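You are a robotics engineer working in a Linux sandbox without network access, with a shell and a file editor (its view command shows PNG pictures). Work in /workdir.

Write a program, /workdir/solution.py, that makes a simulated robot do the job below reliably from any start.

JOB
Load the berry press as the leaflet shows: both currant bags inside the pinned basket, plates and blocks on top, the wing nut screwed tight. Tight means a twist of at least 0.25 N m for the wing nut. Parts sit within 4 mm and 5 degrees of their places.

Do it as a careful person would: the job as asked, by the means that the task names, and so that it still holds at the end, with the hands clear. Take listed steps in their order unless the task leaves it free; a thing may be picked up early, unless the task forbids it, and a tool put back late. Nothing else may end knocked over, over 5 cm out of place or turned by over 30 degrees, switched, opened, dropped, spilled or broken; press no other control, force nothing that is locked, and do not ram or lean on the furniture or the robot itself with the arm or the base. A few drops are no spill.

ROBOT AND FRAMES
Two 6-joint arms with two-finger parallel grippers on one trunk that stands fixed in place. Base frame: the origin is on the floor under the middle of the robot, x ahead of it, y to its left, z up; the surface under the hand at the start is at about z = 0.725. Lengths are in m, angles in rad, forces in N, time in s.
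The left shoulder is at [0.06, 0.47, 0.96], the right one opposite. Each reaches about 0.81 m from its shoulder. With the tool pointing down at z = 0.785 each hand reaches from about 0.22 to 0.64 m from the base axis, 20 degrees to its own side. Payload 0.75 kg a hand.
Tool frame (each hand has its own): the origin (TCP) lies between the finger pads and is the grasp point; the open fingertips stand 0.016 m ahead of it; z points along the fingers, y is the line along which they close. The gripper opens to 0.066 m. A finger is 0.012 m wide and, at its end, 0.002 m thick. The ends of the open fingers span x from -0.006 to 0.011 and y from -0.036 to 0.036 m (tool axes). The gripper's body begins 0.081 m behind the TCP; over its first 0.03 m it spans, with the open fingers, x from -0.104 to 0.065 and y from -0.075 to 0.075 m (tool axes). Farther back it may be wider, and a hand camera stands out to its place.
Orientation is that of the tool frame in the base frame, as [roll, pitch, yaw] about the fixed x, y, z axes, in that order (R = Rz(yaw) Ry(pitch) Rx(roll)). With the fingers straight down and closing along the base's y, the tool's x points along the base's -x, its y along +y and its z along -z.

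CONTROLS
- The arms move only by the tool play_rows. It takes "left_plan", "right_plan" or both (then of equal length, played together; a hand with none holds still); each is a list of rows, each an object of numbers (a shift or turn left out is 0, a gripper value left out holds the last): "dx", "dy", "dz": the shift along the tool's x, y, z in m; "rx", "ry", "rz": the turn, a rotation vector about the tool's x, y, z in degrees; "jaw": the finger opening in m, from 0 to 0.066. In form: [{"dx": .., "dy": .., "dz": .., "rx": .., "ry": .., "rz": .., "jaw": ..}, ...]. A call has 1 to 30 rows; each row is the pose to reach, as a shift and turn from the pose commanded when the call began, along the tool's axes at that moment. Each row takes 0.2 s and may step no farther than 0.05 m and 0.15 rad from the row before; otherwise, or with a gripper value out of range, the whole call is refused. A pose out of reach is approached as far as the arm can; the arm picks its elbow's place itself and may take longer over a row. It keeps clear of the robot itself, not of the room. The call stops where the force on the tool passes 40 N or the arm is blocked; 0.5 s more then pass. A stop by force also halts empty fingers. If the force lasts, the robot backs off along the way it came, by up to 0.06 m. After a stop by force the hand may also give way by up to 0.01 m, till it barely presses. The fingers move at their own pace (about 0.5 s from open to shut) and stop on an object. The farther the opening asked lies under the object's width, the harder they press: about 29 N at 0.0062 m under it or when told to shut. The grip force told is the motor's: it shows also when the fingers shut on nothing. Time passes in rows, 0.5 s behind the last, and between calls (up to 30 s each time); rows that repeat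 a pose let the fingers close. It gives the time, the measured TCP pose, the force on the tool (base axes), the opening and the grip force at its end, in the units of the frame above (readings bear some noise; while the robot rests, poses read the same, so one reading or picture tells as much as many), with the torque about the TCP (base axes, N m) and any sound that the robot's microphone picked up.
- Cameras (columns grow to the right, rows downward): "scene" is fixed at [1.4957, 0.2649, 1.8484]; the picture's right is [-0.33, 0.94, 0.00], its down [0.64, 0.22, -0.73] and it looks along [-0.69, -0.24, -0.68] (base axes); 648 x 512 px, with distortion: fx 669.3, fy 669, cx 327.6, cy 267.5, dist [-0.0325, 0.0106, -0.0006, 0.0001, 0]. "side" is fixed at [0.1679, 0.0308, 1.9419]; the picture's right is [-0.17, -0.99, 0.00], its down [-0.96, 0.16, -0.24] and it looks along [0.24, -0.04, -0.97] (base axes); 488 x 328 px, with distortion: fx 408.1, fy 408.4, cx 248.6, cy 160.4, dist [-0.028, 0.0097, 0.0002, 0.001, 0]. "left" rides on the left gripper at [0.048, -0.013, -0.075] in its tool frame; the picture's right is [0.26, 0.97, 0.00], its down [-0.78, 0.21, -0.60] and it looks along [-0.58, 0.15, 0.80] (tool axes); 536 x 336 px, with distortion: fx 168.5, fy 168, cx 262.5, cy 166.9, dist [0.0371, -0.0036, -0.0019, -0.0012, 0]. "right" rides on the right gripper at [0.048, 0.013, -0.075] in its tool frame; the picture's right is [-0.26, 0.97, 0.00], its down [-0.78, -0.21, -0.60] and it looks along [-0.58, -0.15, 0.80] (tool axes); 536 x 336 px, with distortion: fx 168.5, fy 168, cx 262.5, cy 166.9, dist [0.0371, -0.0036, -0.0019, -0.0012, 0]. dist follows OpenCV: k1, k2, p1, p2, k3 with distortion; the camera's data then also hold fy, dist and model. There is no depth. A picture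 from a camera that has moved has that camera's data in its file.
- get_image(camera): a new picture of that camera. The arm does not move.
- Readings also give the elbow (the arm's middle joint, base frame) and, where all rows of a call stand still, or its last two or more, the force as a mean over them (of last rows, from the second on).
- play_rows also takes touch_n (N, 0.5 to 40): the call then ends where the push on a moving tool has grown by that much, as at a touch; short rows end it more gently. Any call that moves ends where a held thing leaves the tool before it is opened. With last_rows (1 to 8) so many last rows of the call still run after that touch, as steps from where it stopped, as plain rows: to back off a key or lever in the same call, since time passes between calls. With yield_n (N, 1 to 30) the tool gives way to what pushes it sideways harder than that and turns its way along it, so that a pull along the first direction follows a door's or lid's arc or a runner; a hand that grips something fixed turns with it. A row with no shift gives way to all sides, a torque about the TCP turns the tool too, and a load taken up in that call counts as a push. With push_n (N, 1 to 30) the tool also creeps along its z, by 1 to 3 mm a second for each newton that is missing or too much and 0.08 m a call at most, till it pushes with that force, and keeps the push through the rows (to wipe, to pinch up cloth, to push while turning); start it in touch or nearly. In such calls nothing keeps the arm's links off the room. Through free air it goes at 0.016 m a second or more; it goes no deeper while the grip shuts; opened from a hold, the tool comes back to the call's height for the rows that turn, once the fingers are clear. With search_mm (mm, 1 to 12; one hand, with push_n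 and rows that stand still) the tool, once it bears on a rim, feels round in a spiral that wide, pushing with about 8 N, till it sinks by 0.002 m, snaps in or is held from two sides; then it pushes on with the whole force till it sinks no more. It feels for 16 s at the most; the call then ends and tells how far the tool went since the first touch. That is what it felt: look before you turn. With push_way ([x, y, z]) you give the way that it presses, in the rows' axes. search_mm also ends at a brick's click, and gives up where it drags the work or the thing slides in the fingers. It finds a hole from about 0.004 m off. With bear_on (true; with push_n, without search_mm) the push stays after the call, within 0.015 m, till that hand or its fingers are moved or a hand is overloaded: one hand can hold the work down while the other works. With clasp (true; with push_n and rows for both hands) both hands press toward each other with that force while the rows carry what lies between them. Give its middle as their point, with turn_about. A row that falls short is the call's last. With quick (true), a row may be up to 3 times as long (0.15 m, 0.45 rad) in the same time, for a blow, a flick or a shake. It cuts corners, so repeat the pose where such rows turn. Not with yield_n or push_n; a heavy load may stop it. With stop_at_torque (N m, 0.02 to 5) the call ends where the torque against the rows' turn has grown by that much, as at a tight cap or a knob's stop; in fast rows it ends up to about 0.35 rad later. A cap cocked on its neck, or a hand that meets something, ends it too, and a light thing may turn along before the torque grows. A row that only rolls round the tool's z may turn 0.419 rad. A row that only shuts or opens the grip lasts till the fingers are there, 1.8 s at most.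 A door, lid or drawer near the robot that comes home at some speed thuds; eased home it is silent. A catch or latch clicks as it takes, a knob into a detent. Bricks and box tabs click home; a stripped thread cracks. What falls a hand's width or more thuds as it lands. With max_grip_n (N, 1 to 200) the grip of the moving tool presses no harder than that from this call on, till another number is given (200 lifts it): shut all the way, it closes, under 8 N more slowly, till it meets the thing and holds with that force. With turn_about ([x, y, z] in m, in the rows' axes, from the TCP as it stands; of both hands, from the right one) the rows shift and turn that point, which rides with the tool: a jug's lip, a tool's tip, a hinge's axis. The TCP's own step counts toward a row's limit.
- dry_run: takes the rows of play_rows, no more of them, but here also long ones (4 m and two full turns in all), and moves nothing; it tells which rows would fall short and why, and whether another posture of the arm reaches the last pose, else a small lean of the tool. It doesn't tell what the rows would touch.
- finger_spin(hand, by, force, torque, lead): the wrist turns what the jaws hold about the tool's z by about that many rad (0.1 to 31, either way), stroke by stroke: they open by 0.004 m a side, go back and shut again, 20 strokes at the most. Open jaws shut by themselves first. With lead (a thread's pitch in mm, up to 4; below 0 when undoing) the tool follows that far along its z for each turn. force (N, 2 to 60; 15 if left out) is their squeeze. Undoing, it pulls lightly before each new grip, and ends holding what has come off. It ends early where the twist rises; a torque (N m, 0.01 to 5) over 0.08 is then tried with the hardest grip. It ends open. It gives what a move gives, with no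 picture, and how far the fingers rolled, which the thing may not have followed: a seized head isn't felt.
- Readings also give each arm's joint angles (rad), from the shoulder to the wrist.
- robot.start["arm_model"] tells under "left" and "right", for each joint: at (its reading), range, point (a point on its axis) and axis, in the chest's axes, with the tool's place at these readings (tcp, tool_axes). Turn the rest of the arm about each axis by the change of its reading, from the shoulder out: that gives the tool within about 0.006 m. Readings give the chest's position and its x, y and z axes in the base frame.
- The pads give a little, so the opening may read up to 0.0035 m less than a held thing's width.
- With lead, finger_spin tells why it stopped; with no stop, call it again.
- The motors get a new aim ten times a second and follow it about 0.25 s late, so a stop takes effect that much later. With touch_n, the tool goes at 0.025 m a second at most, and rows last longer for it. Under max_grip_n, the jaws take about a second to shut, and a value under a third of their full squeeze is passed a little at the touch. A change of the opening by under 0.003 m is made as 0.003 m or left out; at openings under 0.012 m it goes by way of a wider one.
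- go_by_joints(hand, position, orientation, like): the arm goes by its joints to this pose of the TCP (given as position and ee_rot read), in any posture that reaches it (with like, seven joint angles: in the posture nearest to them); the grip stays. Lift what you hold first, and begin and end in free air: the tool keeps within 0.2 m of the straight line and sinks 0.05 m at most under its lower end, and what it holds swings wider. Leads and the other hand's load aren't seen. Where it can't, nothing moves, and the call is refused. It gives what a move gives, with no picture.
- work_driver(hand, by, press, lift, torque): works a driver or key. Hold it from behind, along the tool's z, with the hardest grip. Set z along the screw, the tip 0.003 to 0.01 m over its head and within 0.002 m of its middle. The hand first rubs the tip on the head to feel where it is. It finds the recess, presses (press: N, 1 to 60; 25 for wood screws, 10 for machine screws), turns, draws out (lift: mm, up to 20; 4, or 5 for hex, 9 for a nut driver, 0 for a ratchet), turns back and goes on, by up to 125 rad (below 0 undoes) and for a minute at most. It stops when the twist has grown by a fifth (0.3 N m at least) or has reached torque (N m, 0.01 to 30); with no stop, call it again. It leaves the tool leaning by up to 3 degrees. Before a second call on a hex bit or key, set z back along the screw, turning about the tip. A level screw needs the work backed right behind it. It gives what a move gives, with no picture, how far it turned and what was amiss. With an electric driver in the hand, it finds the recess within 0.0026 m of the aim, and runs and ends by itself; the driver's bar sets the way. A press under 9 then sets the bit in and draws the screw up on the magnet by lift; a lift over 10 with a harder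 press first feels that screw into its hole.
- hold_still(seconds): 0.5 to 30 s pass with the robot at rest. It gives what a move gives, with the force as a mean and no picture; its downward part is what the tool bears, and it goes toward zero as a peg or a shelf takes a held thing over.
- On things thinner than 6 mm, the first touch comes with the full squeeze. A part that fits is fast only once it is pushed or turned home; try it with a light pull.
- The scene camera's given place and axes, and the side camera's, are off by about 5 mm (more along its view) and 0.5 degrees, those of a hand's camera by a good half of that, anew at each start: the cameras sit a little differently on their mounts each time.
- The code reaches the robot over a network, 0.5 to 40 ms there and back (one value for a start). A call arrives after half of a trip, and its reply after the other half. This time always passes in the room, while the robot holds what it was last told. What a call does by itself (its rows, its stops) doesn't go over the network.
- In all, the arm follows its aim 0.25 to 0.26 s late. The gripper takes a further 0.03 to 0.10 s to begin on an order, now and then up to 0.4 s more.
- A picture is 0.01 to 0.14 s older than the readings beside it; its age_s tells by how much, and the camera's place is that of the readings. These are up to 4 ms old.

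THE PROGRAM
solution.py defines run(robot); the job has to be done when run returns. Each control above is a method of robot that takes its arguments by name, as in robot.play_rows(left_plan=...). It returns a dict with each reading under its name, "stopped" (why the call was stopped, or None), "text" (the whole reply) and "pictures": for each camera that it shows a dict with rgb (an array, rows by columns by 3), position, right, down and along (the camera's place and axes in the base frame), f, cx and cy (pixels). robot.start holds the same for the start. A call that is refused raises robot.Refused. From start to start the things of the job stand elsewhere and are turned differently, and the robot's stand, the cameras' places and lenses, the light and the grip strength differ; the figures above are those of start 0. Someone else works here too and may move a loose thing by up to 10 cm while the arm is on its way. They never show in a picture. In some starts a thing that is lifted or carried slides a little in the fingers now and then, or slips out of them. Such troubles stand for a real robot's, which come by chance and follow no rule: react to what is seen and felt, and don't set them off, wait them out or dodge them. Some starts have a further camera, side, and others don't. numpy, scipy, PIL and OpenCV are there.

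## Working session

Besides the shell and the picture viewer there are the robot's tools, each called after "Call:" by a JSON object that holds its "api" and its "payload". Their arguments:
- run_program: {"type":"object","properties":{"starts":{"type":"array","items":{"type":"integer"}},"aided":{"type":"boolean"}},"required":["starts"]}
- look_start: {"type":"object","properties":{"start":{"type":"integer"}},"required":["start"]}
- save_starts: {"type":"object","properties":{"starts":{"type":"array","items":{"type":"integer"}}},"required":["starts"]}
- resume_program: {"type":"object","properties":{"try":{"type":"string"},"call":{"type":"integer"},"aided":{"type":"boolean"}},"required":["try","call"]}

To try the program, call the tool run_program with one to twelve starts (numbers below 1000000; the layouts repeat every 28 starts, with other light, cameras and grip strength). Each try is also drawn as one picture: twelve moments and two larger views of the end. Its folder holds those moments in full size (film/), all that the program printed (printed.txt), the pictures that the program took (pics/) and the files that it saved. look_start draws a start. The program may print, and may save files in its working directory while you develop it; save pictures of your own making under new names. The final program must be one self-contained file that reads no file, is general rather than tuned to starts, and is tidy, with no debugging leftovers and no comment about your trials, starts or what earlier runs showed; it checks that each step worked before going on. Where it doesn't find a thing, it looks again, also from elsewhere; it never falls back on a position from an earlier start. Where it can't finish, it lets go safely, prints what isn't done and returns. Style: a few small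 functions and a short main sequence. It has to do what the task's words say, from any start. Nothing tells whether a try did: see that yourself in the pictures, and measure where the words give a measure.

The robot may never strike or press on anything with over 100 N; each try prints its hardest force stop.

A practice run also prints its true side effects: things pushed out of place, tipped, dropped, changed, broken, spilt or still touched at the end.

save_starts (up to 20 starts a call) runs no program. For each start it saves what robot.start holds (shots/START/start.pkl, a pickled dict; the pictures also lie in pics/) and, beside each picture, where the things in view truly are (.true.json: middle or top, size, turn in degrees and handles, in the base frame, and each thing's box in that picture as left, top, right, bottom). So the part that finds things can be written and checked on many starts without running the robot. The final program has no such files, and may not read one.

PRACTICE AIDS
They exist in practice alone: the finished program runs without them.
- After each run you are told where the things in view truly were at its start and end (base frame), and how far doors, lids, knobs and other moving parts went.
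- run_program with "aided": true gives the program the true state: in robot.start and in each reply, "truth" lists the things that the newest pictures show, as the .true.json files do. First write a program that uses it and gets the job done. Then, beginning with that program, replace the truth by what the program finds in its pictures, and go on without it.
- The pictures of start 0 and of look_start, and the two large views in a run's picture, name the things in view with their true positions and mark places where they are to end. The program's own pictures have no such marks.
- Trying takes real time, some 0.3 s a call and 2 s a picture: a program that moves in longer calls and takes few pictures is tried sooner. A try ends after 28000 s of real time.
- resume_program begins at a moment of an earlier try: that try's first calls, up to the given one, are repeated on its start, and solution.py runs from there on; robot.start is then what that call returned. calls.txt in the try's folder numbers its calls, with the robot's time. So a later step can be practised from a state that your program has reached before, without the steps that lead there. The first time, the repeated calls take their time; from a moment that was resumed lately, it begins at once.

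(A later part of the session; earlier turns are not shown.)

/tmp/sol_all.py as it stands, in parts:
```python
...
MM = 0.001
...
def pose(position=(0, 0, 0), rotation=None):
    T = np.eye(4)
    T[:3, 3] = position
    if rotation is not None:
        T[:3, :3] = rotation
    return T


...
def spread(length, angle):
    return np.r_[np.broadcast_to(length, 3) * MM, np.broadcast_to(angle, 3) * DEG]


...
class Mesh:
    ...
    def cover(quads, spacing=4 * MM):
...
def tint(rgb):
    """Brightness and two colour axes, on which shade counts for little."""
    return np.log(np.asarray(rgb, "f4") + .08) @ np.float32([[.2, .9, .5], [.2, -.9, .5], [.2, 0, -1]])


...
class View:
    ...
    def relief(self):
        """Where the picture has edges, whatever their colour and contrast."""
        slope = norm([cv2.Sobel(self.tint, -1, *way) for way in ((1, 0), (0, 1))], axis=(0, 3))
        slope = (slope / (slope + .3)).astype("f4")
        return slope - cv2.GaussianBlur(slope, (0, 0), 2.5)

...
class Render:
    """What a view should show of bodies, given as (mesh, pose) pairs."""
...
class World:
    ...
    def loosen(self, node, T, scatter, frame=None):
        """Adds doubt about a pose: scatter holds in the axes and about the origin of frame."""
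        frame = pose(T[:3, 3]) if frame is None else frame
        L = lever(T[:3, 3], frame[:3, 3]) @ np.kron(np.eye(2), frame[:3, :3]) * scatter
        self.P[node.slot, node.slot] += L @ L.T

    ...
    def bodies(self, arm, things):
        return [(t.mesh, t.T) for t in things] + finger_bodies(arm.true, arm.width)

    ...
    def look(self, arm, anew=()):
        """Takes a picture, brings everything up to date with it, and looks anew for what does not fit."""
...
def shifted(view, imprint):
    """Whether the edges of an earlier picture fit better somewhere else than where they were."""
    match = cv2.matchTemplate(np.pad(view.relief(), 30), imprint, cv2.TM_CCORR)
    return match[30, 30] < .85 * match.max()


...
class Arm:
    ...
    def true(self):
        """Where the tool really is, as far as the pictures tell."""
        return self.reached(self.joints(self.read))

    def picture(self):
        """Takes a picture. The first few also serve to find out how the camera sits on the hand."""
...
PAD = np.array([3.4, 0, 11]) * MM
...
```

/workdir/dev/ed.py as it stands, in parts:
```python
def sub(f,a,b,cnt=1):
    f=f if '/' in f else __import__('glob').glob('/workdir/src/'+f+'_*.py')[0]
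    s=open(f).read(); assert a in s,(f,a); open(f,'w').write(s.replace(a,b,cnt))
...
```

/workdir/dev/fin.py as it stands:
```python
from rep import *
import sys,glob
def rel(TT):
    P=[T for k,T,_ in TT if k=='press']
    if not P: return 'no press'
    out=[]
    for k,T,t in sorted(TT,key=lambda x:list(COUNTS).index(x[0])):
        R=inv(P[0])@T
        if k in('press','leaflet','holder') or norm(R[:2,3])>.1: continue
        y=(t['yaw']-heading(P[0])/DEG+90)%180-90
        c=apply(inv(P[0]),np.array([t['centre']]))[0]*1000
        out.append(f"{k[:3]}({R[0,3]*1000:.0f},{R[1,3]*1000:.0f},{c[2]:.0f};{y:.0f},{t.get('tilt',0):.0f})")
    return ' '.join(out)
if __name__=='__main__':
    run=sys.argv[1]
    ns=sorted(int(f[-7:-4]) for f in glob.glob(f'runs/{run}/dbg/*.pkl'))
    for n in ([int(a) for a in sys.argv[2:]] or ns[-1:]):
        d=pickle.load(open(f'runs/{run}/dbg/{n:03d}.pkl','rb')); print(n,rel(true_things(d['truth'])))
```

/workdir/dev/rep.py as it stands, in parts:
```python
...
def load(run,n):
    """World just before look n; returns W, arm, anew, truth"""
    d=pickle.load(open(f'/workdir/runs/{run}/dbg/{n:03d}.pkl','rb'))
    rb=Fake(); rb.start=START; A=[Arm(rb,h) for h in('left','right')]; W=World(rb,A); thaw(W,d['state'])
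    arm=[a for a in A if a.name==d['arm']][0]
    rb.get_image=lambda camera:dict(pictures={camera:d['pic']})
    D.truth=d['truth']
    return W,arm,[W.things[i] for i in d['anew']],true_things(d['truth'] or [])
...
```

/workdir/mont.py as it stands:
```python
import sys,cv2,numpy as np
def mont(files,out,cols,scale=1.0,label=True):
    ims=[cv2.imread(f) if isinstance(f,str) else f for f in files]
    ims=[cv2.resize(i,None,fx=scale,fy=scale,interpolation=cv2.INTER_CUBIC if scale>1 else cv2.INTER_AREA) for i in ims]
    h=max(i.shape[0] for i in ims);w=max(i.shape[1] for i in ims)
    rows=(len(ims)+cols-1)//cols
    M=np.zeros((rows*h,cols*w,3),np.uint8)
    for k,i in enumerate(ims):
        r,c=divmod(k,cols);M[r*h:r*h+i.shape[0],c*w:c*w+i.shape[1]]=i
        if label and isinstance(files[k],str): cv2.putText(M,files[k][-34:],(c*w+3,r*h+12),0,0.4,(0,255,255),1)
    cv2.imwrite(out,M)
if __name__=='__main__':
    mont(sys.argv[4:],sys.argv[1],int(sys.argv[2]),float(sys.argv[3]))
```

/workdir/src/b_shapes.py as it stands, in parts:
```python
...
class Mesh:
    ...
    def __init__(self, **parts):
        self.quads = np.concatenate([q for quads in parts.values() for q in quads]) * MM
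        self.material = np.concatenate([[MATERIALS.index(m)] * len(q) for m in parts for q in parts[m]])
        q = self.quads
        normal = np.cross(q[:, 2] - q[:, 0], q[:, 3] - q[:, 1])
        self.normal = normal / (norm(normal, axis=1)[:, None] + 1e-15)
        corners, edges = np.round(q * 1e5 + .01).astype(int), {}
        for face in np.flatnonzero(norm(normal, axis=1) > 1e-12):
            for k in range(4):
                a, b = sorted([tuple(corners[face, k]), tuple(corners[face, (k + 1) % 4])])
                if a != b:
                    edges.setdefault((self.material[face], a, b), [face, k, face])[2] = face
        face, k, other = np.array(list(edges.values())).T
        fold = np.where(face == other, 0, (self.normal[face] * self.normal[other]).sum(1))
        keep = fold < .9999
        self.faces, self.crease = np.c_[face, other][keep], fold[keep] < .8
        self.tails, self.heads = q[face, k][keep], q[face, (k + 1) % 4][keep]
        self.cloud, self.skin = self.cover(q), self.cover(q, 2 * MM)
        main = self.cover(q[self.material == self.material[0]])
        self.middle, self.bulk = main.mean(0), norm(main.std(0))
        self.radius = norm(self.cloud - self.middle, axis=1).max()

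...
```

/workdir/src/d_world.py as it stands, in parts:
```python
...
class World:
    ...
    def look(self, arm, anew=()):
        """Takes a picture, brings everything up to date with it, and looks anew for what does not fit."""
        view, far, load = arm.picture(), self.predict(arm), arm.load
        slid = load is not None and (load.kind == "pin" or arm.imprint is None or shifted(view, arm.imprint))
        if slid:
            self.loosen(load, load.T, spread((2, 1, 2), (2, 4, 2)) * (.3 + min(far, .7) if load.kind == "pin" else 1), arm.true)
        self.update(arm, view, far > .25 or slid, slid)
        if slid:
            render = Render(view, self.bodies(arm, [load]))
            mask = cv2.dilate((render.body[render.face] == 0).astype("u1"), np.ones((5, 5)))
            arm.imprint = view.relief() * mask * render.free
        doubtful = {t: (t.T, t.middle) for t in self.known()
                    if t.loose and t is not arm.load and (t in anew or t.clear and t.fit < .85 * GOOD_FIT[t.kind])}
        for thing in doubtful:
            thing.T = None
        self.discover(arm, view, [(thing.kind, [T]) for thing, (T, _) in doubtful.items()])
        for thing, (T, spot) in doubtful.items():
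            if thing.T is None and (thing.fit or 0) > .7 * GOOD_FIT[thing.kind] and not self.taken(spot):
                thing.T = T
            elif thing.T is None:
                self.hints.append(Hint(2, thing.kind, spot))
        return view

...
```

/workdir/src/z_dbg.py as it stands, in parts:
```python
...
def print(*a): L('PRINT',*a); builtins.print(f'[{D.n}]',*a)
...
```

View /workdir/v/b.png

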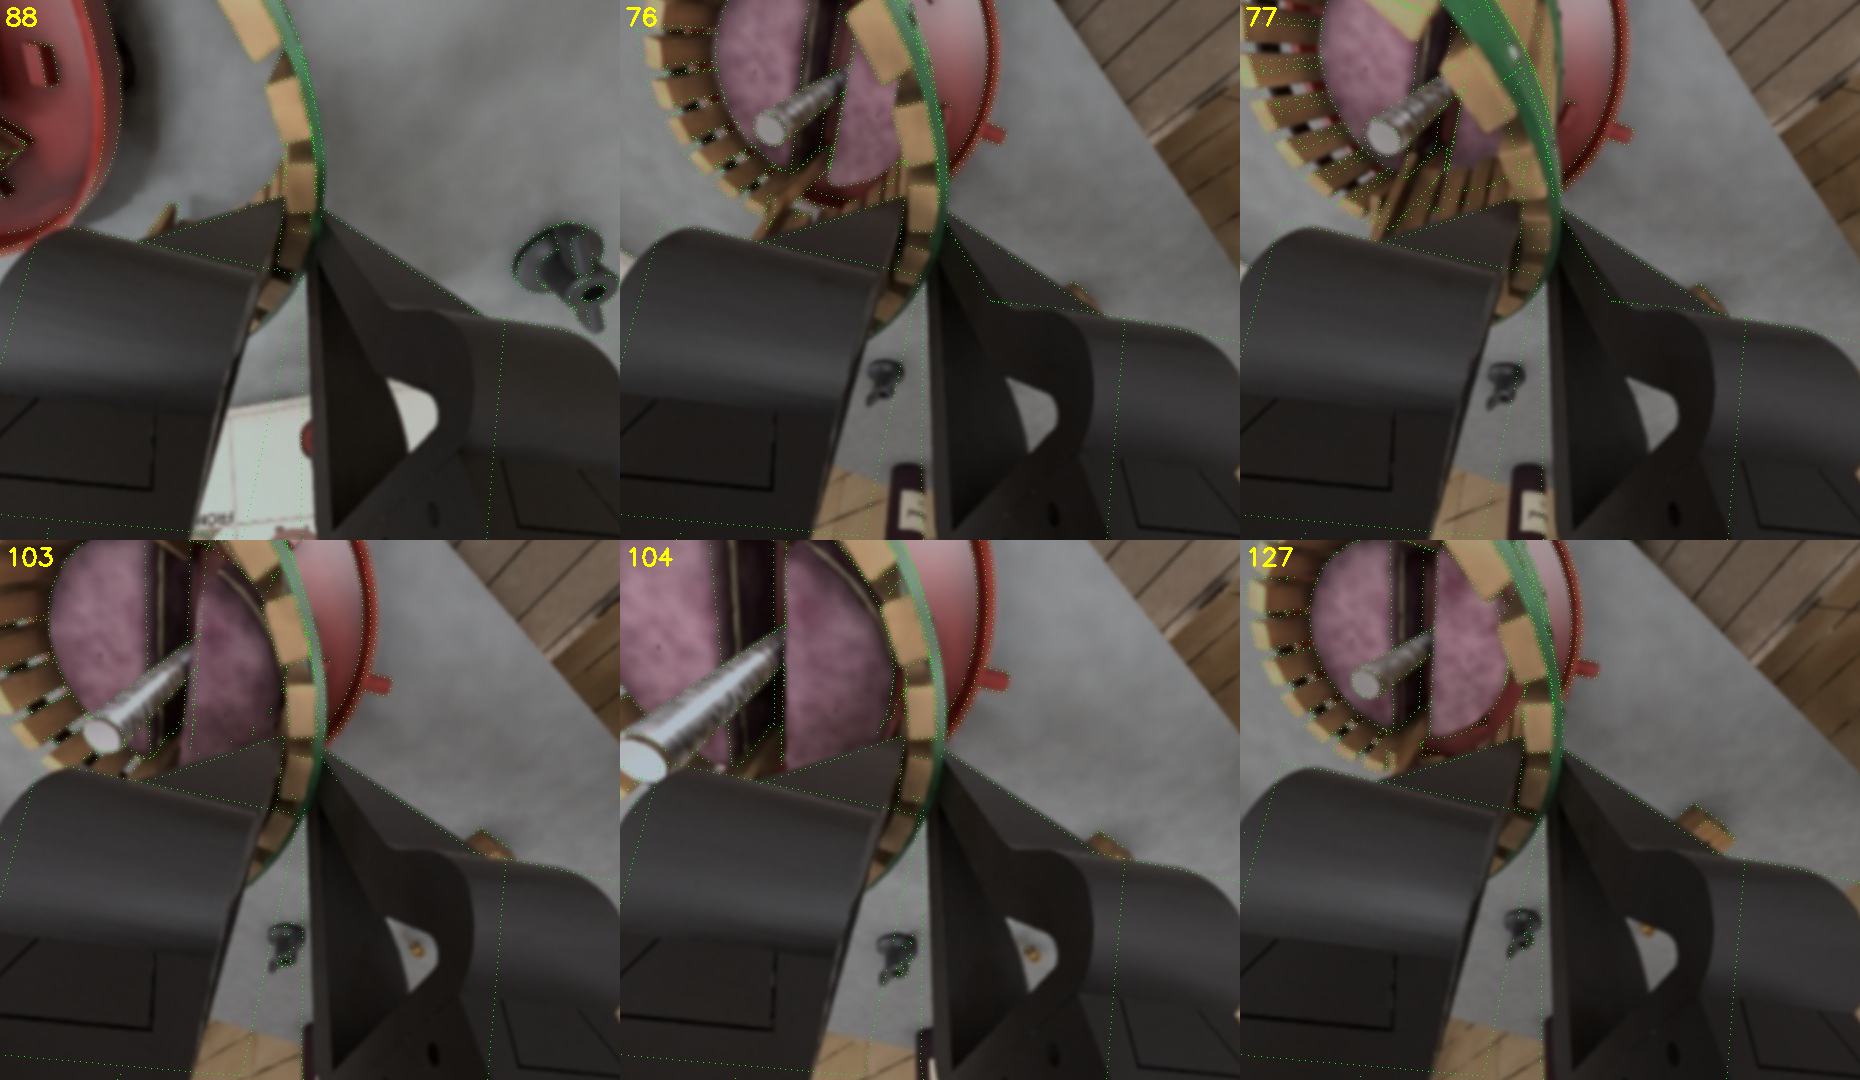

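View /workdir/v/a.png

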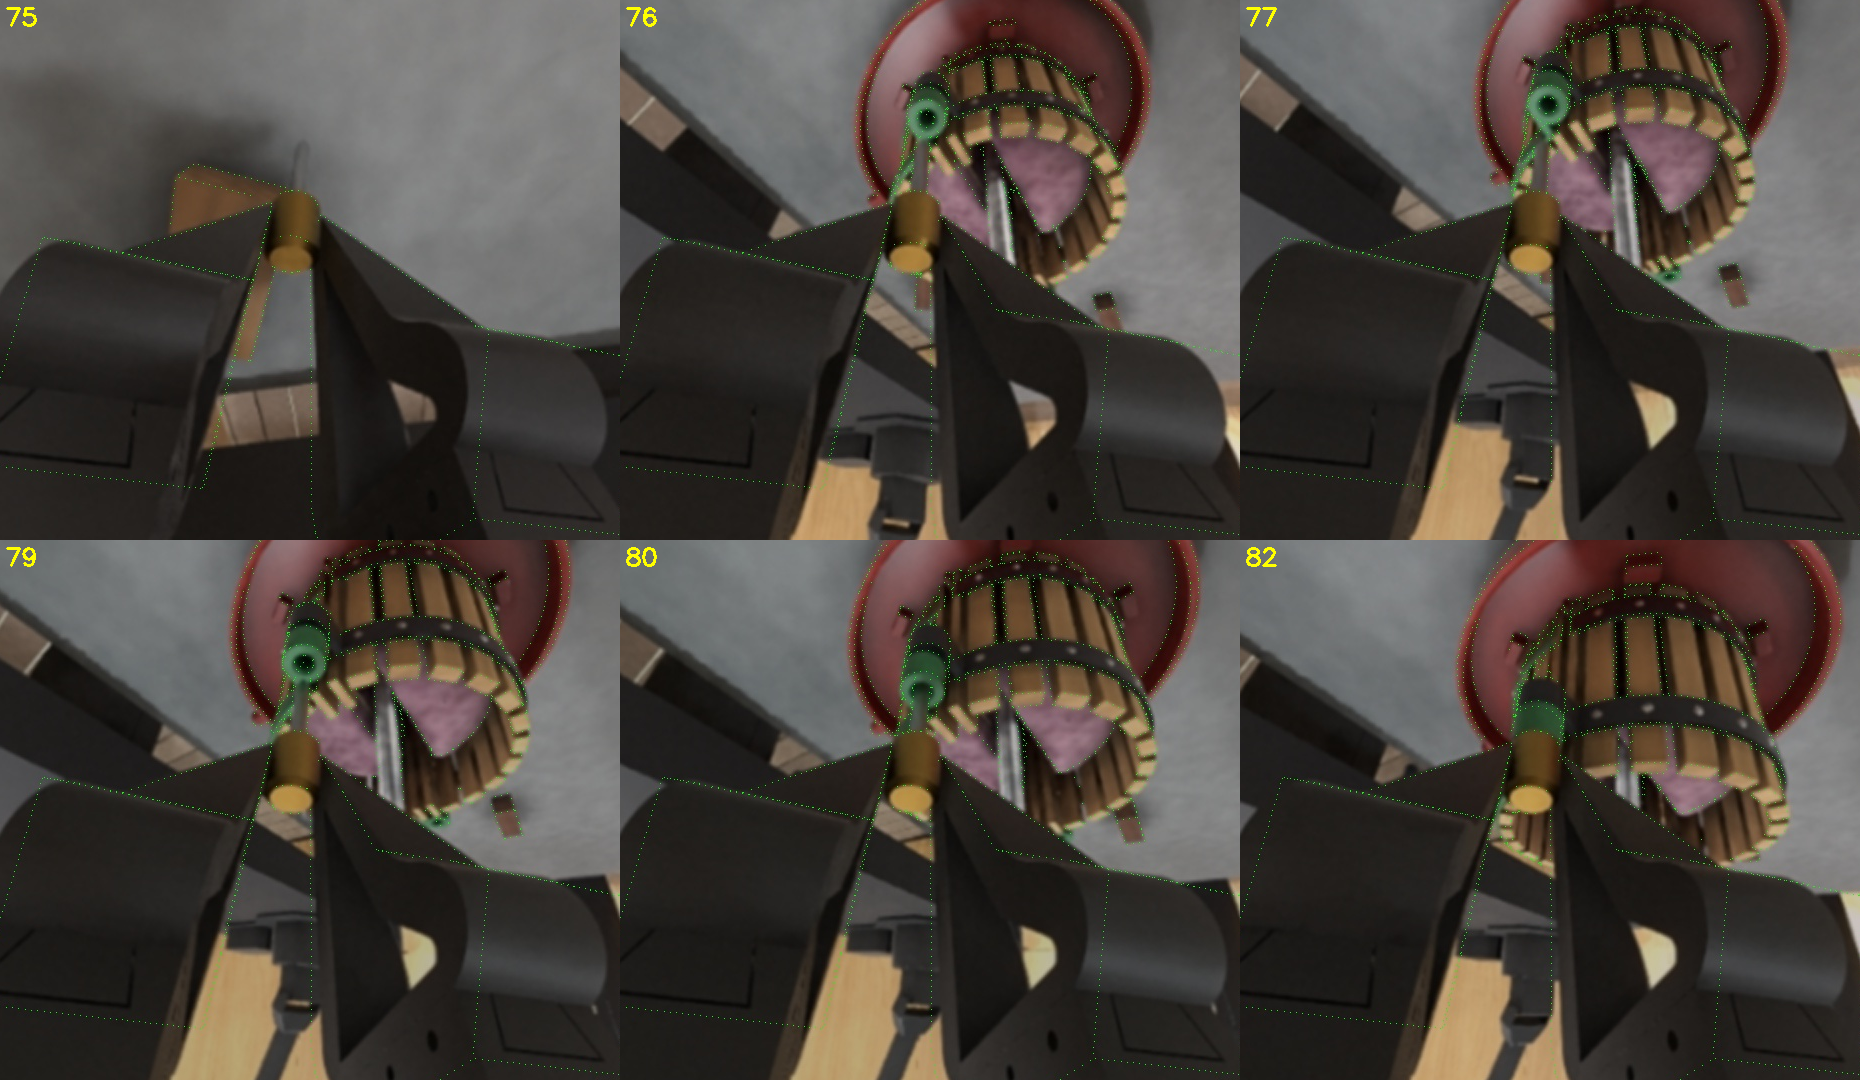

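```bash
cd /workdir; ./lg 020_start49 72 100 full | cut -c1-200; ./py dev/fin.py 020_start49 76 77 78 79 80 81 82 83 | sed 's/bag([^)]*)//g'
```

```text
 72 l [316 321 206] w66.0 hol:.76 nut:.65 pin:.57 pin:.57
>> take c174 pin left cost 1.2 seat (1, 40) contact [ 0. 0. 52.] toolz [-0.0, -0.26, -0.97] spare 0.016 rough False
 73 l [298 320 109] w32.0 hol:.54 pin:.57
 74 l [299 319 76] w32.0 hol:.51 pin:.51
 75 l [304 317 93] w14.5 hol:.58 *pin:.50 hand (-0.5 0.8 0.0 -0.4 0.3 1.2)
>> lower c183 
 76 l [397 38 216] w14.5 pre:.33 bla:.42 bag:.57 bag:.55 *pin:.55 hand (4.1 -0.0 -1.5 0.9 6.4 -0.3) goal (2.7 3.6 62.0 5.5 -3.3 1.1)
 77 l [398 41 216] w14.5 pre:.38 bla:.42 *pin:.57 hand (5.5 -0.7 -1.6 1.3 8.7 -1.9) goal (0.5 1.8 60.8 2.6 -1.3 1.7)
 78 l [398 44 196] w14.5 bla:.42 *pin:.50 hand (6.3 -0.9 -1.5 1.4 10.0 -2.2) goal (-1.3 2.7 40.9 1.3 -0.4 0.2)
 79 l [400 43 199] w14.5 bla:.43 *pin:.52 hand (6.7 -1.0 -1.5 1.7 10.7 -1.9) goal (0.7 1.0 43.5 0.9 -0.4 -0.1)
 80 l [401 45 186] w14.5 bla:.43 *pin:.48 hand (7.1 -0.8 -1.6 1.6 11.2 -1.4) goal (1.6 2.8 30.8 0.6 -0.6 -0.6)
 81 l [402 46 173] w14.5 *pin:.46 hand (7.9 -0.6 -1.9 1.6 12.2 -0.4) goal (2.9 3.4 18.0 0.8 -1.0 -0.7)
 82 l [402 45 156] w14.5 *pin:.54 hand (7.9 -1.0 -2.1 1.8 12.3 -0.9) goal (1.8 2.3 0.5 0.6 0.1 0.5)
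>> let_go c198 
 83 l [404 44 204] w36.3 bla:.44 pin:.58
>> install c201 pin | last pin1:(-0.8 -0.8 0.6 -0.7 0.1 -50.3)est(-76.9 -0.0 91.9 0.7 -0.0 40.3)
 84 l [343 118 169] w66.0 pin:.67
>> take c204 pin left cost 3.2 seat None contact [ 0. 0. 51.] toolz [-0.0, -1.0, -0.0] spare 0.016 rough True
 85 l [329 119 69] w32.0 pin:.64
 86 l [331 117 38] w32.0 pin:.60
 87 l [329 119 47] w14.7 *pin:.44 hand (-0.3 0.0 -1.1 0.1 -0.7 0.6)
>> lower c213 
 88 l [443 183 46] w14.5 *pin:.34 hand (0.1 -0.8 -0.1 0.6 -1.5 0.8) goal (-0.9 0.7 28.2 0.1 -0.7 -0.1)
 89 l [445 180 18] w14.5 *pin:.33 hand (0.3 -0.8 -0.2 0.6 -1.9 1.0) goal (1.4 -2.3 0.6 -0.1 -0.8 -0.2)
>> let_go c218 
 90 l [449 179 70] w36.3 pin:.51
>> install c221 pin | last pin1:(-0.6 -0.9 0.8 -0.7 0.2 -50.5)est(-77.1 0.1 91.7 0.7 -0.1 40.5)
 91 l [452 179 171] w66.0 nut:.66 pin:.67
>> take c223 pin left cost 1.5 seat (0, 160) contact [ 0. 0. 52.] toolz [-0.0, -0.8, -0.6] spare 0.016 rough False
 92 l [452 182 63] w32.0 pin:.54
 93 l [453 181 32] w32.0 pin:.44
 94 l [454 182 43] w14.5 *pin:.36 hand (1.9 1.4 1.5 -0.4 0.7 0.2)
>> lower c231 
 95 l [ 396 -114 214] w14.5 pre:.54 *pin:.53 hand (1.8 0.4 1.5 0.1 1.3 0.1) goal (-1.4 -2.3 59.6 -0.3 1.2 -0.1)
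 96 l [ 396 -112 198] w14.5 pre:.56 *pin:.50 hand (1.9 0.3 1.4 0.2 1.7 0.1) goal (-0.8 -0.2 42.6 0.3 1.0 -0.3)
 97 l [ 395 -112 187] w14.5 pre:.54 gre:.50 bag:.51 *pin:.48 hand (1.6 0.6 1.8 0.1 1.5 0.1) goal (0.0 0.1 31.9 -0.1 -0.1 0.2)
 98 l [ 395 -111 173] w14.5 pre:.54 gre:.47 bag:.47 *pin:.44 hand (1.5 0.7 1.9 0.1 1.4 0.1) goal (0.3 0.3 17.9 -0.1 -0.1 0.4)
 99 l [ 395 -111 155] w14.5 pre:.51 gre:.39 *pin:.41 hand (1.5 0.8 2.0 -0.0 1.4 0.1) goal (1.2 0.4 0.6 -0.4 -0.5 0.4)
>> let_go c242 
100 l [ 394 -111 207] w36.3 pre:.48 gre:.42 pin:.58
>> install c245 plate | last pin0:(-0.9 -1.8 1.0 -1.0 0.4 15.4)est(76.2 0.7 91.5 -0.4 -1.5 160.5)
76 bla(-1,3,85;0,0) gre(1,-2,85;1,0)   pin(-77,-0,184;-3,1)
77 bla(-1,3,85;0,0) gre(1,-2,85;1,0)   pin(-77,1,184;-4,5)
78 bla(-1,3,85;0,0) gre(1,-2,85;1,0)   pin(-78,2,164;-6,8)
79 bla(-1,3,85;0,0) gre(1,-2,85;1,0)   pin(-76,4,167;-6,9)
80 bla(-1,3,85;0,0) gre(1,-3,85;1,0)   pin(-78,6,155;-6,10)
81 bla(1,2,85;1,0) gre(-0,-2,85;1,0)   pin(-78,6,142;-5,10)
82 bla(1,3,85;1,0) gre(-1,-1,85;0,1)   pin(-77,6,124;-4,10)
83 bla(-0,3,85;1,0) gre(-1,-1,85;0,0)   pin(-78,-1,123;-10,0)
```

```bash
cd /workdir; cat > /tmp/t.py <<'E'
from rep import *
import glob,re,sys
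for run in ['015_start21','016_start21','017_start21','018_start21','019_start21','020_start10','020_start49']:
    try: lines=open(f'runs/{run}/log.txt').read().split('\n')
    except: continue
    ns=[int(l.split()[0]) for l in lines if re.match(r' *\d+ c\d',l) and '*pin' in l]
    prev=-5; row=[]
    for n in ns:
        try: W,arm,anew,TT=load(run,n)
        except Exception as e: continue
        if not arm.load: continue
        if n!=prev+1:
            print(*row); row=[run]; arm.imprint=None; v=W.look(arm); imp=arm.imprint; h=arm.in_hand
        else:
            v=arm.picture()
        prev=n
        m=cv2.matchTemplate(np.pad(v.relief(),30),imp,cv2.TM_CCORR); y,x=np.unravel_index(m.argmax(),m.shape)
        T=arm.true@h; c=[t for k,_,t in TT if k=='pin']; t=min(c,key=lambda t:norm(np.array(t['centre'])-T[:3,3])) if c else {}
        row.append(f"{n}:{t.get('tilt')}/{np.degrees(np.arccos(T[2,2])):.0f}[{m[30,30]/m.max():.2f},{x-30},{y-30}]")
    print(*row)
E
./py /tmp/t.py
```

```text
016_start21 84:90/88[1.00,0,0] 85:92/90[0.92,-1,0] 86:95/92[1.00,0,0] 87:95/92[1.00,0,0]
016_start21 92:90/89[1.00,0,0] 93:0/1[0.81,-1,1] 94:0/1[0.75,-1,0] 95:1/2[0.45,-15,11] 96:1/2[0.76,-1,0] 97:1/2[0.65,-7,-18] 98:1/2[0.40,-29,-30] 99:1/1[0.41,-30,-30] 100:1/1[0.45,-30,-30]

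017_start21 106:24/23[1.00,0,0] 107:88/90[0.92,0,-1] 108:89/91[0.92,0,-1] 109:90/91[0.90,0,-1]
017_start21 114:90/88[1.00,0,0] 115:3/0[1.00,0,0] 116:2/1[1.00,0,0] 117:1/1[1.00,0,0] 118:1/1[1.00,0,0] 119:1/1[1.00,0,0] 120:1/1[1.00,0,0] 121:1/2[0.84,26,-30]



020_start10 143:90/90[1.00,0,0] 144:1/0[1.00,0,0] 145:0/1[0.86,-12,-28] 146:1/1[0.73,-18,-4] 147:1/1[0.81,-19,0] 148:0/0[0.75,-24,24] 149:0/0[0.54,-7,-28]
020_start10 154:90/90[1.00,0,0] 155:1/0[0.93,0,-1] 156:1/0[0.79,-1,-1] 157:1/0[0.63,-2,-27] 158:0/1[0.41,-3,-27] 159:0/1[0.14,-2,-1]

020_start49 75:26/25[1.00,0,0] 76:1/0[0.89,-2,0] 77:5/6[1.00,0,0] 78:8/9[1.00,0,0] 79:9/10[0.94,1,0] 80:10/10[0.99,1,0] 81:10/11[0.97,1,0] 82:10/12[0.98,1,0]
020_start49 87:90/89[1.00,0,0] 88:91/90[0.73,-1,0] 89:91/90[0.90,-1,0]
020_start49 94:90/90[1.00,0,0] 95:1/0[0.97,-1,0] 96:1/0[0.89,-1,0] 97:2/1[0.94,-1,0] 98:2/1[0.78,14,-30] 99:2/1[0.60,30,-26]
```

```bash
cd /workdir; cat dev/ed.py dev/lib.py; cat dev/t_seq.py; cat dev/t_plan.py | head -40
```

```text
def sub(f,a,b,cnt=1):
    f=f if '/' in f else __import__('glob').glob('/workdir/src/'+f+'_*.py')[0]
    s=open(f).read(); assert a in s,(f,a); open(f,'w').write(s.replace(a,b,cnt))
def between(f,a,b,new):
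    f=f if '/' in f else __import__('glob').glob('/workdir/src/'+f+'_*.py')[0]
    s=open(f).read(); i=s.index(a); j=s.index(b,i) if b else len(s); open(f,'w').write(s[:i]+new+s[j:])
import sys,os,pickle,glob,time,json
sys.path[:0]=['/workdir','/workdir/dev']
_src=''.join(open(f).read() for f in sorted(glob.glob('/workdir/src/[a-k]_*.py')))
open('/tmp/sol_all.py','w').write(_src)
exec(compile(_src,'/tmp/sol_all.py','exec'))
exec(open('/workdir/src/y_truth.py').read())
from mont import mont
np.set_printoptions(suppress=True,precision=2,linewidth=170)
def layout(s):
    import tr
    TT=[(k,T) for k,T,_ in true_things(tr.truth(s%28))]; P=dict(TT)['press']
    if 'leaflet' not in dict(TT): TT.append(('leaflet',flat(P[0,3]+.17,P[1,3]-.02,0)))
    return TT
def draw_top(TT,label='',extra=(),sc=380):
    im=np.full((int(.66*sc),int(1.26*sc),3),255,'u1'); px=lambda p:(int(.63*sc-p[1]*sc),int(.66*sc-(p[0]-.15)*sc))
    for k,T in TT:
        c=np.array(COLOURS[MATERIALS[SHAPES[k].material[0]]] if k not in('black','green') else COLOURS[k])[::-1]*130
        for p in apply(T,SHAPES[k].cloud[::2]): cv2.circle(im,px(p),0,c.tolist(),-1)
    for a in(1,-1): cv2.circle(im,px((.06,.47*a)),int(.58*sc),(255,150,0),1)
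    for p in extra: cv2.circle(im,px(p),int(.1*sc),(0,0,255),1)
    cv2.putText(im,label,(5,20),0,.6,(0,0,0),2); cv2.rectangle(im,(0,0),(im.shape[1]-1,im.shape[0]-1),(0,0,0),1)
    return im
from t_plan import *
def go(s):
    W=make(s); out=[]; press=W.things[0]; t0=time.time()
    for _ in range(6):
        spot=best_spot(W)
        if norm(spot-press.T[:2,3])<.02: break
        bl,sw=in_the_way(W,spot)
        if bl:
            m=stopover(W,bl[0],options(W,bl[0],[bl[0].T],True),keep_out=sw); out.append(f'aside-{bl[0].kind}:{m.cost:.1f}')
            if m.thing is None: break
            m.thing.T=m.where
        else: out.append(f'drag{(spot-press.T[:2,3])*100//1}->{spot}'); press.T=shift(*spot-press.T[:2,3])@press.T
    for kind in SIDES:
        for _ in SIDES[kind]:
            for k in range(4):
                try: m=best_move(W,[t for t in W.known(kind) if t not in W.placed.values()])
                except Trouble as e: out.append('FAIL '+kind); print(s,*out,flush=True); return
                out.append(f"{kind[:3] if m.seat else kind[:3].upper()}{m.arm.name[0]}{m.cost:.1f}"); m.thing.T=m.where
                if m.seat: W.placed[kind,m.seat.args[2]]=m.thing; break
            else: out.append('LOOP'); print(s,*out,flush=True); return
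    print(s,*out,f'{time.time()-t0:.0f}s',flush=True)
for s in sys.argv[1:]: go(int(s))
from lib import *
class Fake: pass
rb=Fake(); rb.start=pickle.load(open('runs/014_start0/survey.pkl','rb'))[1]
def make(s):
    W=World(rb,[Arm(rb,h) for h in('left','right')])
    for k,T in layout(s): [t for t in W.missing() if t.kind==k][0].T=T
    pts=np.concatenate([apply(t.T,t.mesh.cloud) for t in W.known() if t.kind!='leaflet'])[:,:2]; W.extent=pts.min(0),pts.max(0)
    return W
def say(o): 
    t=o.where@o.grasp.tool
    return f"{o.arm.name[0]}{o.cost:.1f}{'r' if o.grasp.rough else ''}"
if __name__=='__main__':
  for s in range(28):
    W=make(s); out=[]
    for t in W.known(*GRASPS):
        o=options(W,t,[t.T],True)
        if not o or o[0].cost>1.2: out.append(f"{t.kind}:{say(o[0]) if o else 'NONE'}@{t.middle[:2]}")
    if out: print(s,*out)
```

```bash
cd /workdir; cat > /tmp/e.py <<'E'
from ed import *
sub('b',"        main = self.cover(","        self.foot = self.cloud[self.cloud[:, 2] < 4 * MM]\n        main = self.cover(")
# in-hand change test
sub('d','''        slid = load is not None and (load.kind == "pin" or arm.imprint is None or shifted(view, arm.imprint))
        if slid:
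            self.loosen(load, load.T, spread((2, 1, 2), (2, 4, 2)) * (.3 + min(far, .7) if load.kind == "pin" else 1), arm.true)
''','''        slid = load is not None and (arm.imprint is None or shifted(view, *arm.imprint))
        if slid:
            self.loosen(load, load.T, spread((2, .7, 2), (1.5, 4, 2)) / (1 + (arm.imprint is None)), arm.true @ pose(PAD))
''')
sub('d','''            mask = cv2.dilate((render.body[render.face] == 0).astype("u1"), np.ones((5, 5)))
            arm.imprint = view.relief() * mask * render.free
''','''            main = np.r_[False, load.mesh.material == load.mesh.material[0]] if load.kind == "pin" else True
            mask = cv2.dilate((render.body[render.face] == 0).astype("u1"), np.ones((5, 5)))
            arm.imprint = view.relief(), (mask * render.free).astype("f4")
''')
E
cat > /tmp/t.py <<'E'
from rep import *
import glob,re,sys
def ncc(now,then,mask,R=12):
    now=np.pad(now,R)
    return cv2.matchTemplate(now,then*mask,cv2.TM_CCORR)/np.sqrt(cv2.matchTemplate(now**2,mask,cv2.TM_CCORR)*(then**2*mask).sum()+1e-9)
def chroma(v):
    t=v.tint[...,1:]; s=norm([cv2.Sobel(t,-1,*way) for way in((1,0),(0,1))],axis=(0,3)); s=(s/(s+.3)).astype('f4'); return s-cv2.GaussianBlur(s,(0,0),2.5)
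for run in ['016_start21','017_start21','020_start10','020_start49']:
    lines=open(f'runs/{run}/log.txt').read().split('\n')
    ns=[int(l.split()[0]) for l in lines if re.match(r' *\d+ c\d',l) and '*pin' in l]
    prev=-5; row=[]
    for n in ns:
        W,arm,anew,TT=load(run,n)
        if not arm.load: continue
        v=arm.picture()
        if n!=prev+1:
            print(*row); row=[run]; v.T=arm.true@arm.mount; arm.load.T=arm.true@arm.in_hand; r=Render(v,W.bodies(arm,[arm.load]))
            m0=((r.face>0)&(r.face<=(arm.load.mesh.material==arm.load.mesh.material[0]).sum())).astype('u1')
            mask=(cv2.dilate(m0,np.ones((5,5)))*r.free).astype('f4'); then=v.relief(); tc=chroma(v); row.append(int(mask.sum()))
        prev=n; s=f'{n}'
        for m in (ncc(v.relief(),then,mask),ncc(chroma(v),tc,mask)):
            y,x=np.unravel_index(m.argmax(),m.shape); s+=f"[{m[12,12]:.2f}/{m.max():.2f} {x-12},{y-12}]"
        row.append(s)
    print(*row)
E
./py /tmp/t.py
```

```text
016_start21 1116 84[1.00/1.00 0,0][1.00/1.00 0,0] 85[0.72/0.73 1,0][0.62/0.62 0,0] 86[0.71/0.71 0,0][0.57/0.57 0,0] 87[0.70/0.71 1,0][0.57/0.57 0,0]
016_start21 1121 92[1.00/1.00 0,0][1.00/1.00 0,0] 93[0.42/0.44 0,1][0.27/0.32 1,1] 94[0.42/0.44 0,1][0.25/0.32 1,1] 95[0.28/0.34 1,1][0.18/0.30 9,2] 96[0.27/0.32 1,1][0.14/0.27 9,2] 97[0.31/0.31 1,0][0.17/0.25 8,2] 98[0.27/0.33 1,0][0.15/0.24 -11,-3] 99[0.31/0.38 1,0][0.22/0.32 1,0] 100[0.36/0.37 1,0][0.25/0.29 1,0]

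017_start21 952 106[1.00/1.00 0,0][1.00/1.00 0,0] 107[0.73/0.76 0,-1][0.62/0.65 0,-1] 108[0.68/0.70 0,-1][0.58/0.64 0,-1] 109[0.61/0.67 0,-1][0.56/0.63 0,-1]
017_start21 952 114[1.00/1.00 0,0][1.00/1.00 0,0] 115[0.48/0.48 0,0][0.40/0.40 0,0] 116[0.47/0.49 1,0][0.41/0.41 -1,0] 117[0.44/0.46 1,0][0.41/0.41 -1,0] 118[0.40/0.44 1,0][0.41/0.41 0,0] 119[0.39/0.42 1,0][0.38/0.39 -1,0] 120[0.44/0.46 1,0][0.36/0.36 0,0] 121[0.38/0.39 1,0][0.34/0.34 3,0]

020_start10 939 143[1.00/1.00 0,0][1.00/1.00 0,0] 144[0.35/0.39 -1,0][0.32/0.36 1,0] 145[0.34/0.35 -1,0][0.32/0.34 1,0] 146[0.39/0.39 -1,0][0.36/0.36 0,0] 147[0.34/0.36 -1,0][0.30/0.32 1,1] 148[0.39/0.40 -1,0][0.30/0.30 0,0] 149[0.33/0.34 1,0][0.38/0.38 0,0]
020_start10 941 154[1.00/1.00 0,0][1.00/1.00 0,0] 155[0.16/0.44 3,0][0.30/0.40 3,0] 156[0.14/0.39 3,0][0.32/0.37 2,0] 157[0.17/0.39 -2,-1][0.31/0.35 1,0] 158[0.26/0.41 2,0][0.44/0.45 1,0] 159[0.31/0.40 1,-1][0.42/0.43 0,-1]

020_start49 778 75[1.00/1.00 0,0][1.00/1.00 0,0] 76[0.69/0.69 0,0][0.64/0.64 0,0] 77[0.75/0.76 1,0][0.71/0.71 0,0] 78[0.78/0.78 0,0][0.72/0.72 0,0] 79[0.75/0.75 0,0][0.66/0.66 0,0] 80[0.75/0.75 0,0][0.66/0.66 0,0] 81[0.69/0.71 1,0][0.56/0.56 0,0] 82[0.73/0.73 0,0][0.61/0.61 0,0]
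020_start49 818 87[1.00/1.00 0,0][1.00/1.00 0,0] 88[0.44/0.53 2,0][0.35/0.47 1,0] 89[0.39/0.50 2,0][0.34/0.45 -2,-1]
020_start49 901 94[1.00/1.00 0,0][1.00/1.00 0,0] 95[0.42/0.44 -1,0][0.41/0.41 -1,0] 96[0.44/0.44 0,0][0.42/0.42 0,0] 97[0.43/0.44 0,1][0.43/0.43 0,1] 98[0.41/0.41 -1,0][0.43/0.43 0,0] 99[0.40/0.40 0,0][0.43/0.43 0,0]
```

```bash
cd /workdir; cat > /tmp/t.py <<'E'
from rep import *
import glob,re,sys
def ncc(now,then,mask,R=12):
    now=np.pad(now,R)
    return cv2.matchTemplate(now,then*mask,cv2.TM_CCORR)/np.sqrt(cv2.matchTemplate(now**2,mask,cv2.TM_CCORR)+1e-3)
for run in ['020_start10','020_start49']:
    lines=open(f'runs/{run}/log.txt').read().split('\n')
    ns=[int(l.split()[0]) for l in lines if re.match(r' *\d+ c\d',l) and '*' in l and '*pin' not in l]
    prev=-5; row=[]
    for n in ns:
        W,arm,anew,TT=load(run,n)
        if not arm.load: continue
        v=arm.picture(); new=n!=prev+1; prev=n
        if new: print(*row); row=[arm.load.kind]
        else:
            m=ncc(v.relief(),then,mask); o=cv2.matchTemplate(np.pad(v.relief(),30),then*mask,cv2.TM_CCORR)
            a,b,c=m[12,12]/m.max(),m[11:14,11:14].max()/m.max(),o[30,30]/o.max()
            if min(a,c)<.93: row.append(f'{n}[{a:.2f} {b:.2f} {c:.2f}]')
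            new=a<.85
        if new:
            v.T=arm.true@arm.mount; arm.load.T=arm.true@arm.in_hand; r=Render(v,W.bodies(arm,[arm.load]))
            m0=(r.body[r.face]==0).astype('u1')
            mask=(cv2.dilate(m0,np.ones((5,5)))*r.free).astype('f4'); then=v.relief()
    print(*row)
E
./py /tmp/t.py
```

```text
bag
bag
black 60[0.92 1.00 0.93] 61[0.91 1.00 0.92] 62[0.47 0.72 0.48]
green 71[0.46 0.94 0.48] 74[0.81 0.93 0.82] 76[0.62 0.93 0.62] 77[0.04 0.18 0.04] 78[0.98 0.98 0.85] 79[-0.09 0.06 -0.07] 80[0.39 0.40 0.41] 81[0.73 1.00 0.74] 82[0.44 0.69 0.45] 83[0.07 0.15 0.07] 84[-0.03 0.08 -0.03]
green 91[0.90 1.00 0.91] 92[0.82 1.00 0.82] 94[0.70 0.90 0.70] 95[-0.19 0.28 -0.19] 98[0.84 1.00 0.83] 100[0.89 1.00 0.88] 101[0.89 1.00 0.89] 102[-0.02 0.21 -0.02] 103[0.74 0.90 0.74] 104[0.67 1.00 0.67] 106[0.04 0.56 0.04] 107[0.63 1.00 0.63] 108[0.20 0.81 0.20] 109[0.43 0.98 0.43] 111[-0.30 -0.07 -0.28]
green 123[-0.10 0.07 -0.10] 124[0.69 1.00 0.69] 125[0.77 1.00 0.77] 126[0.90 1.00 0.90] 127[0.01 0.65 0.01] 135[0.54 0.88 0.54] 136[0.81 1.00 0.81] 137[0.04 0.64 0.04] 138[0.74 1.00 0.74]
plate
plate 176[0.77 0.91 0.79]
block
block
nut

bag
bag
black 43[0.39 0.97 0.39] 53[0.74 0.97 0.75] 54[0.83 0.91 0.82]
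green 63[0.13 0.87 0.13]
plate
plate 121[0.90 0.90 0.89]
block 132[0.93 1.00 0.93]
block
block 146[0.92 1.00 0.92] 147[0.88 1.00 0.87] 148[0.90 1.00 0.89] 149[0.91 1.00 0.91] 150[0.62 1.00 0.62] 151[0.92 1.00 0.91] 154[0.84 0.98 0.83] 164[0.83 1.00 0.81]
block
nut 178[-0.28 0.01 -0.29]
```

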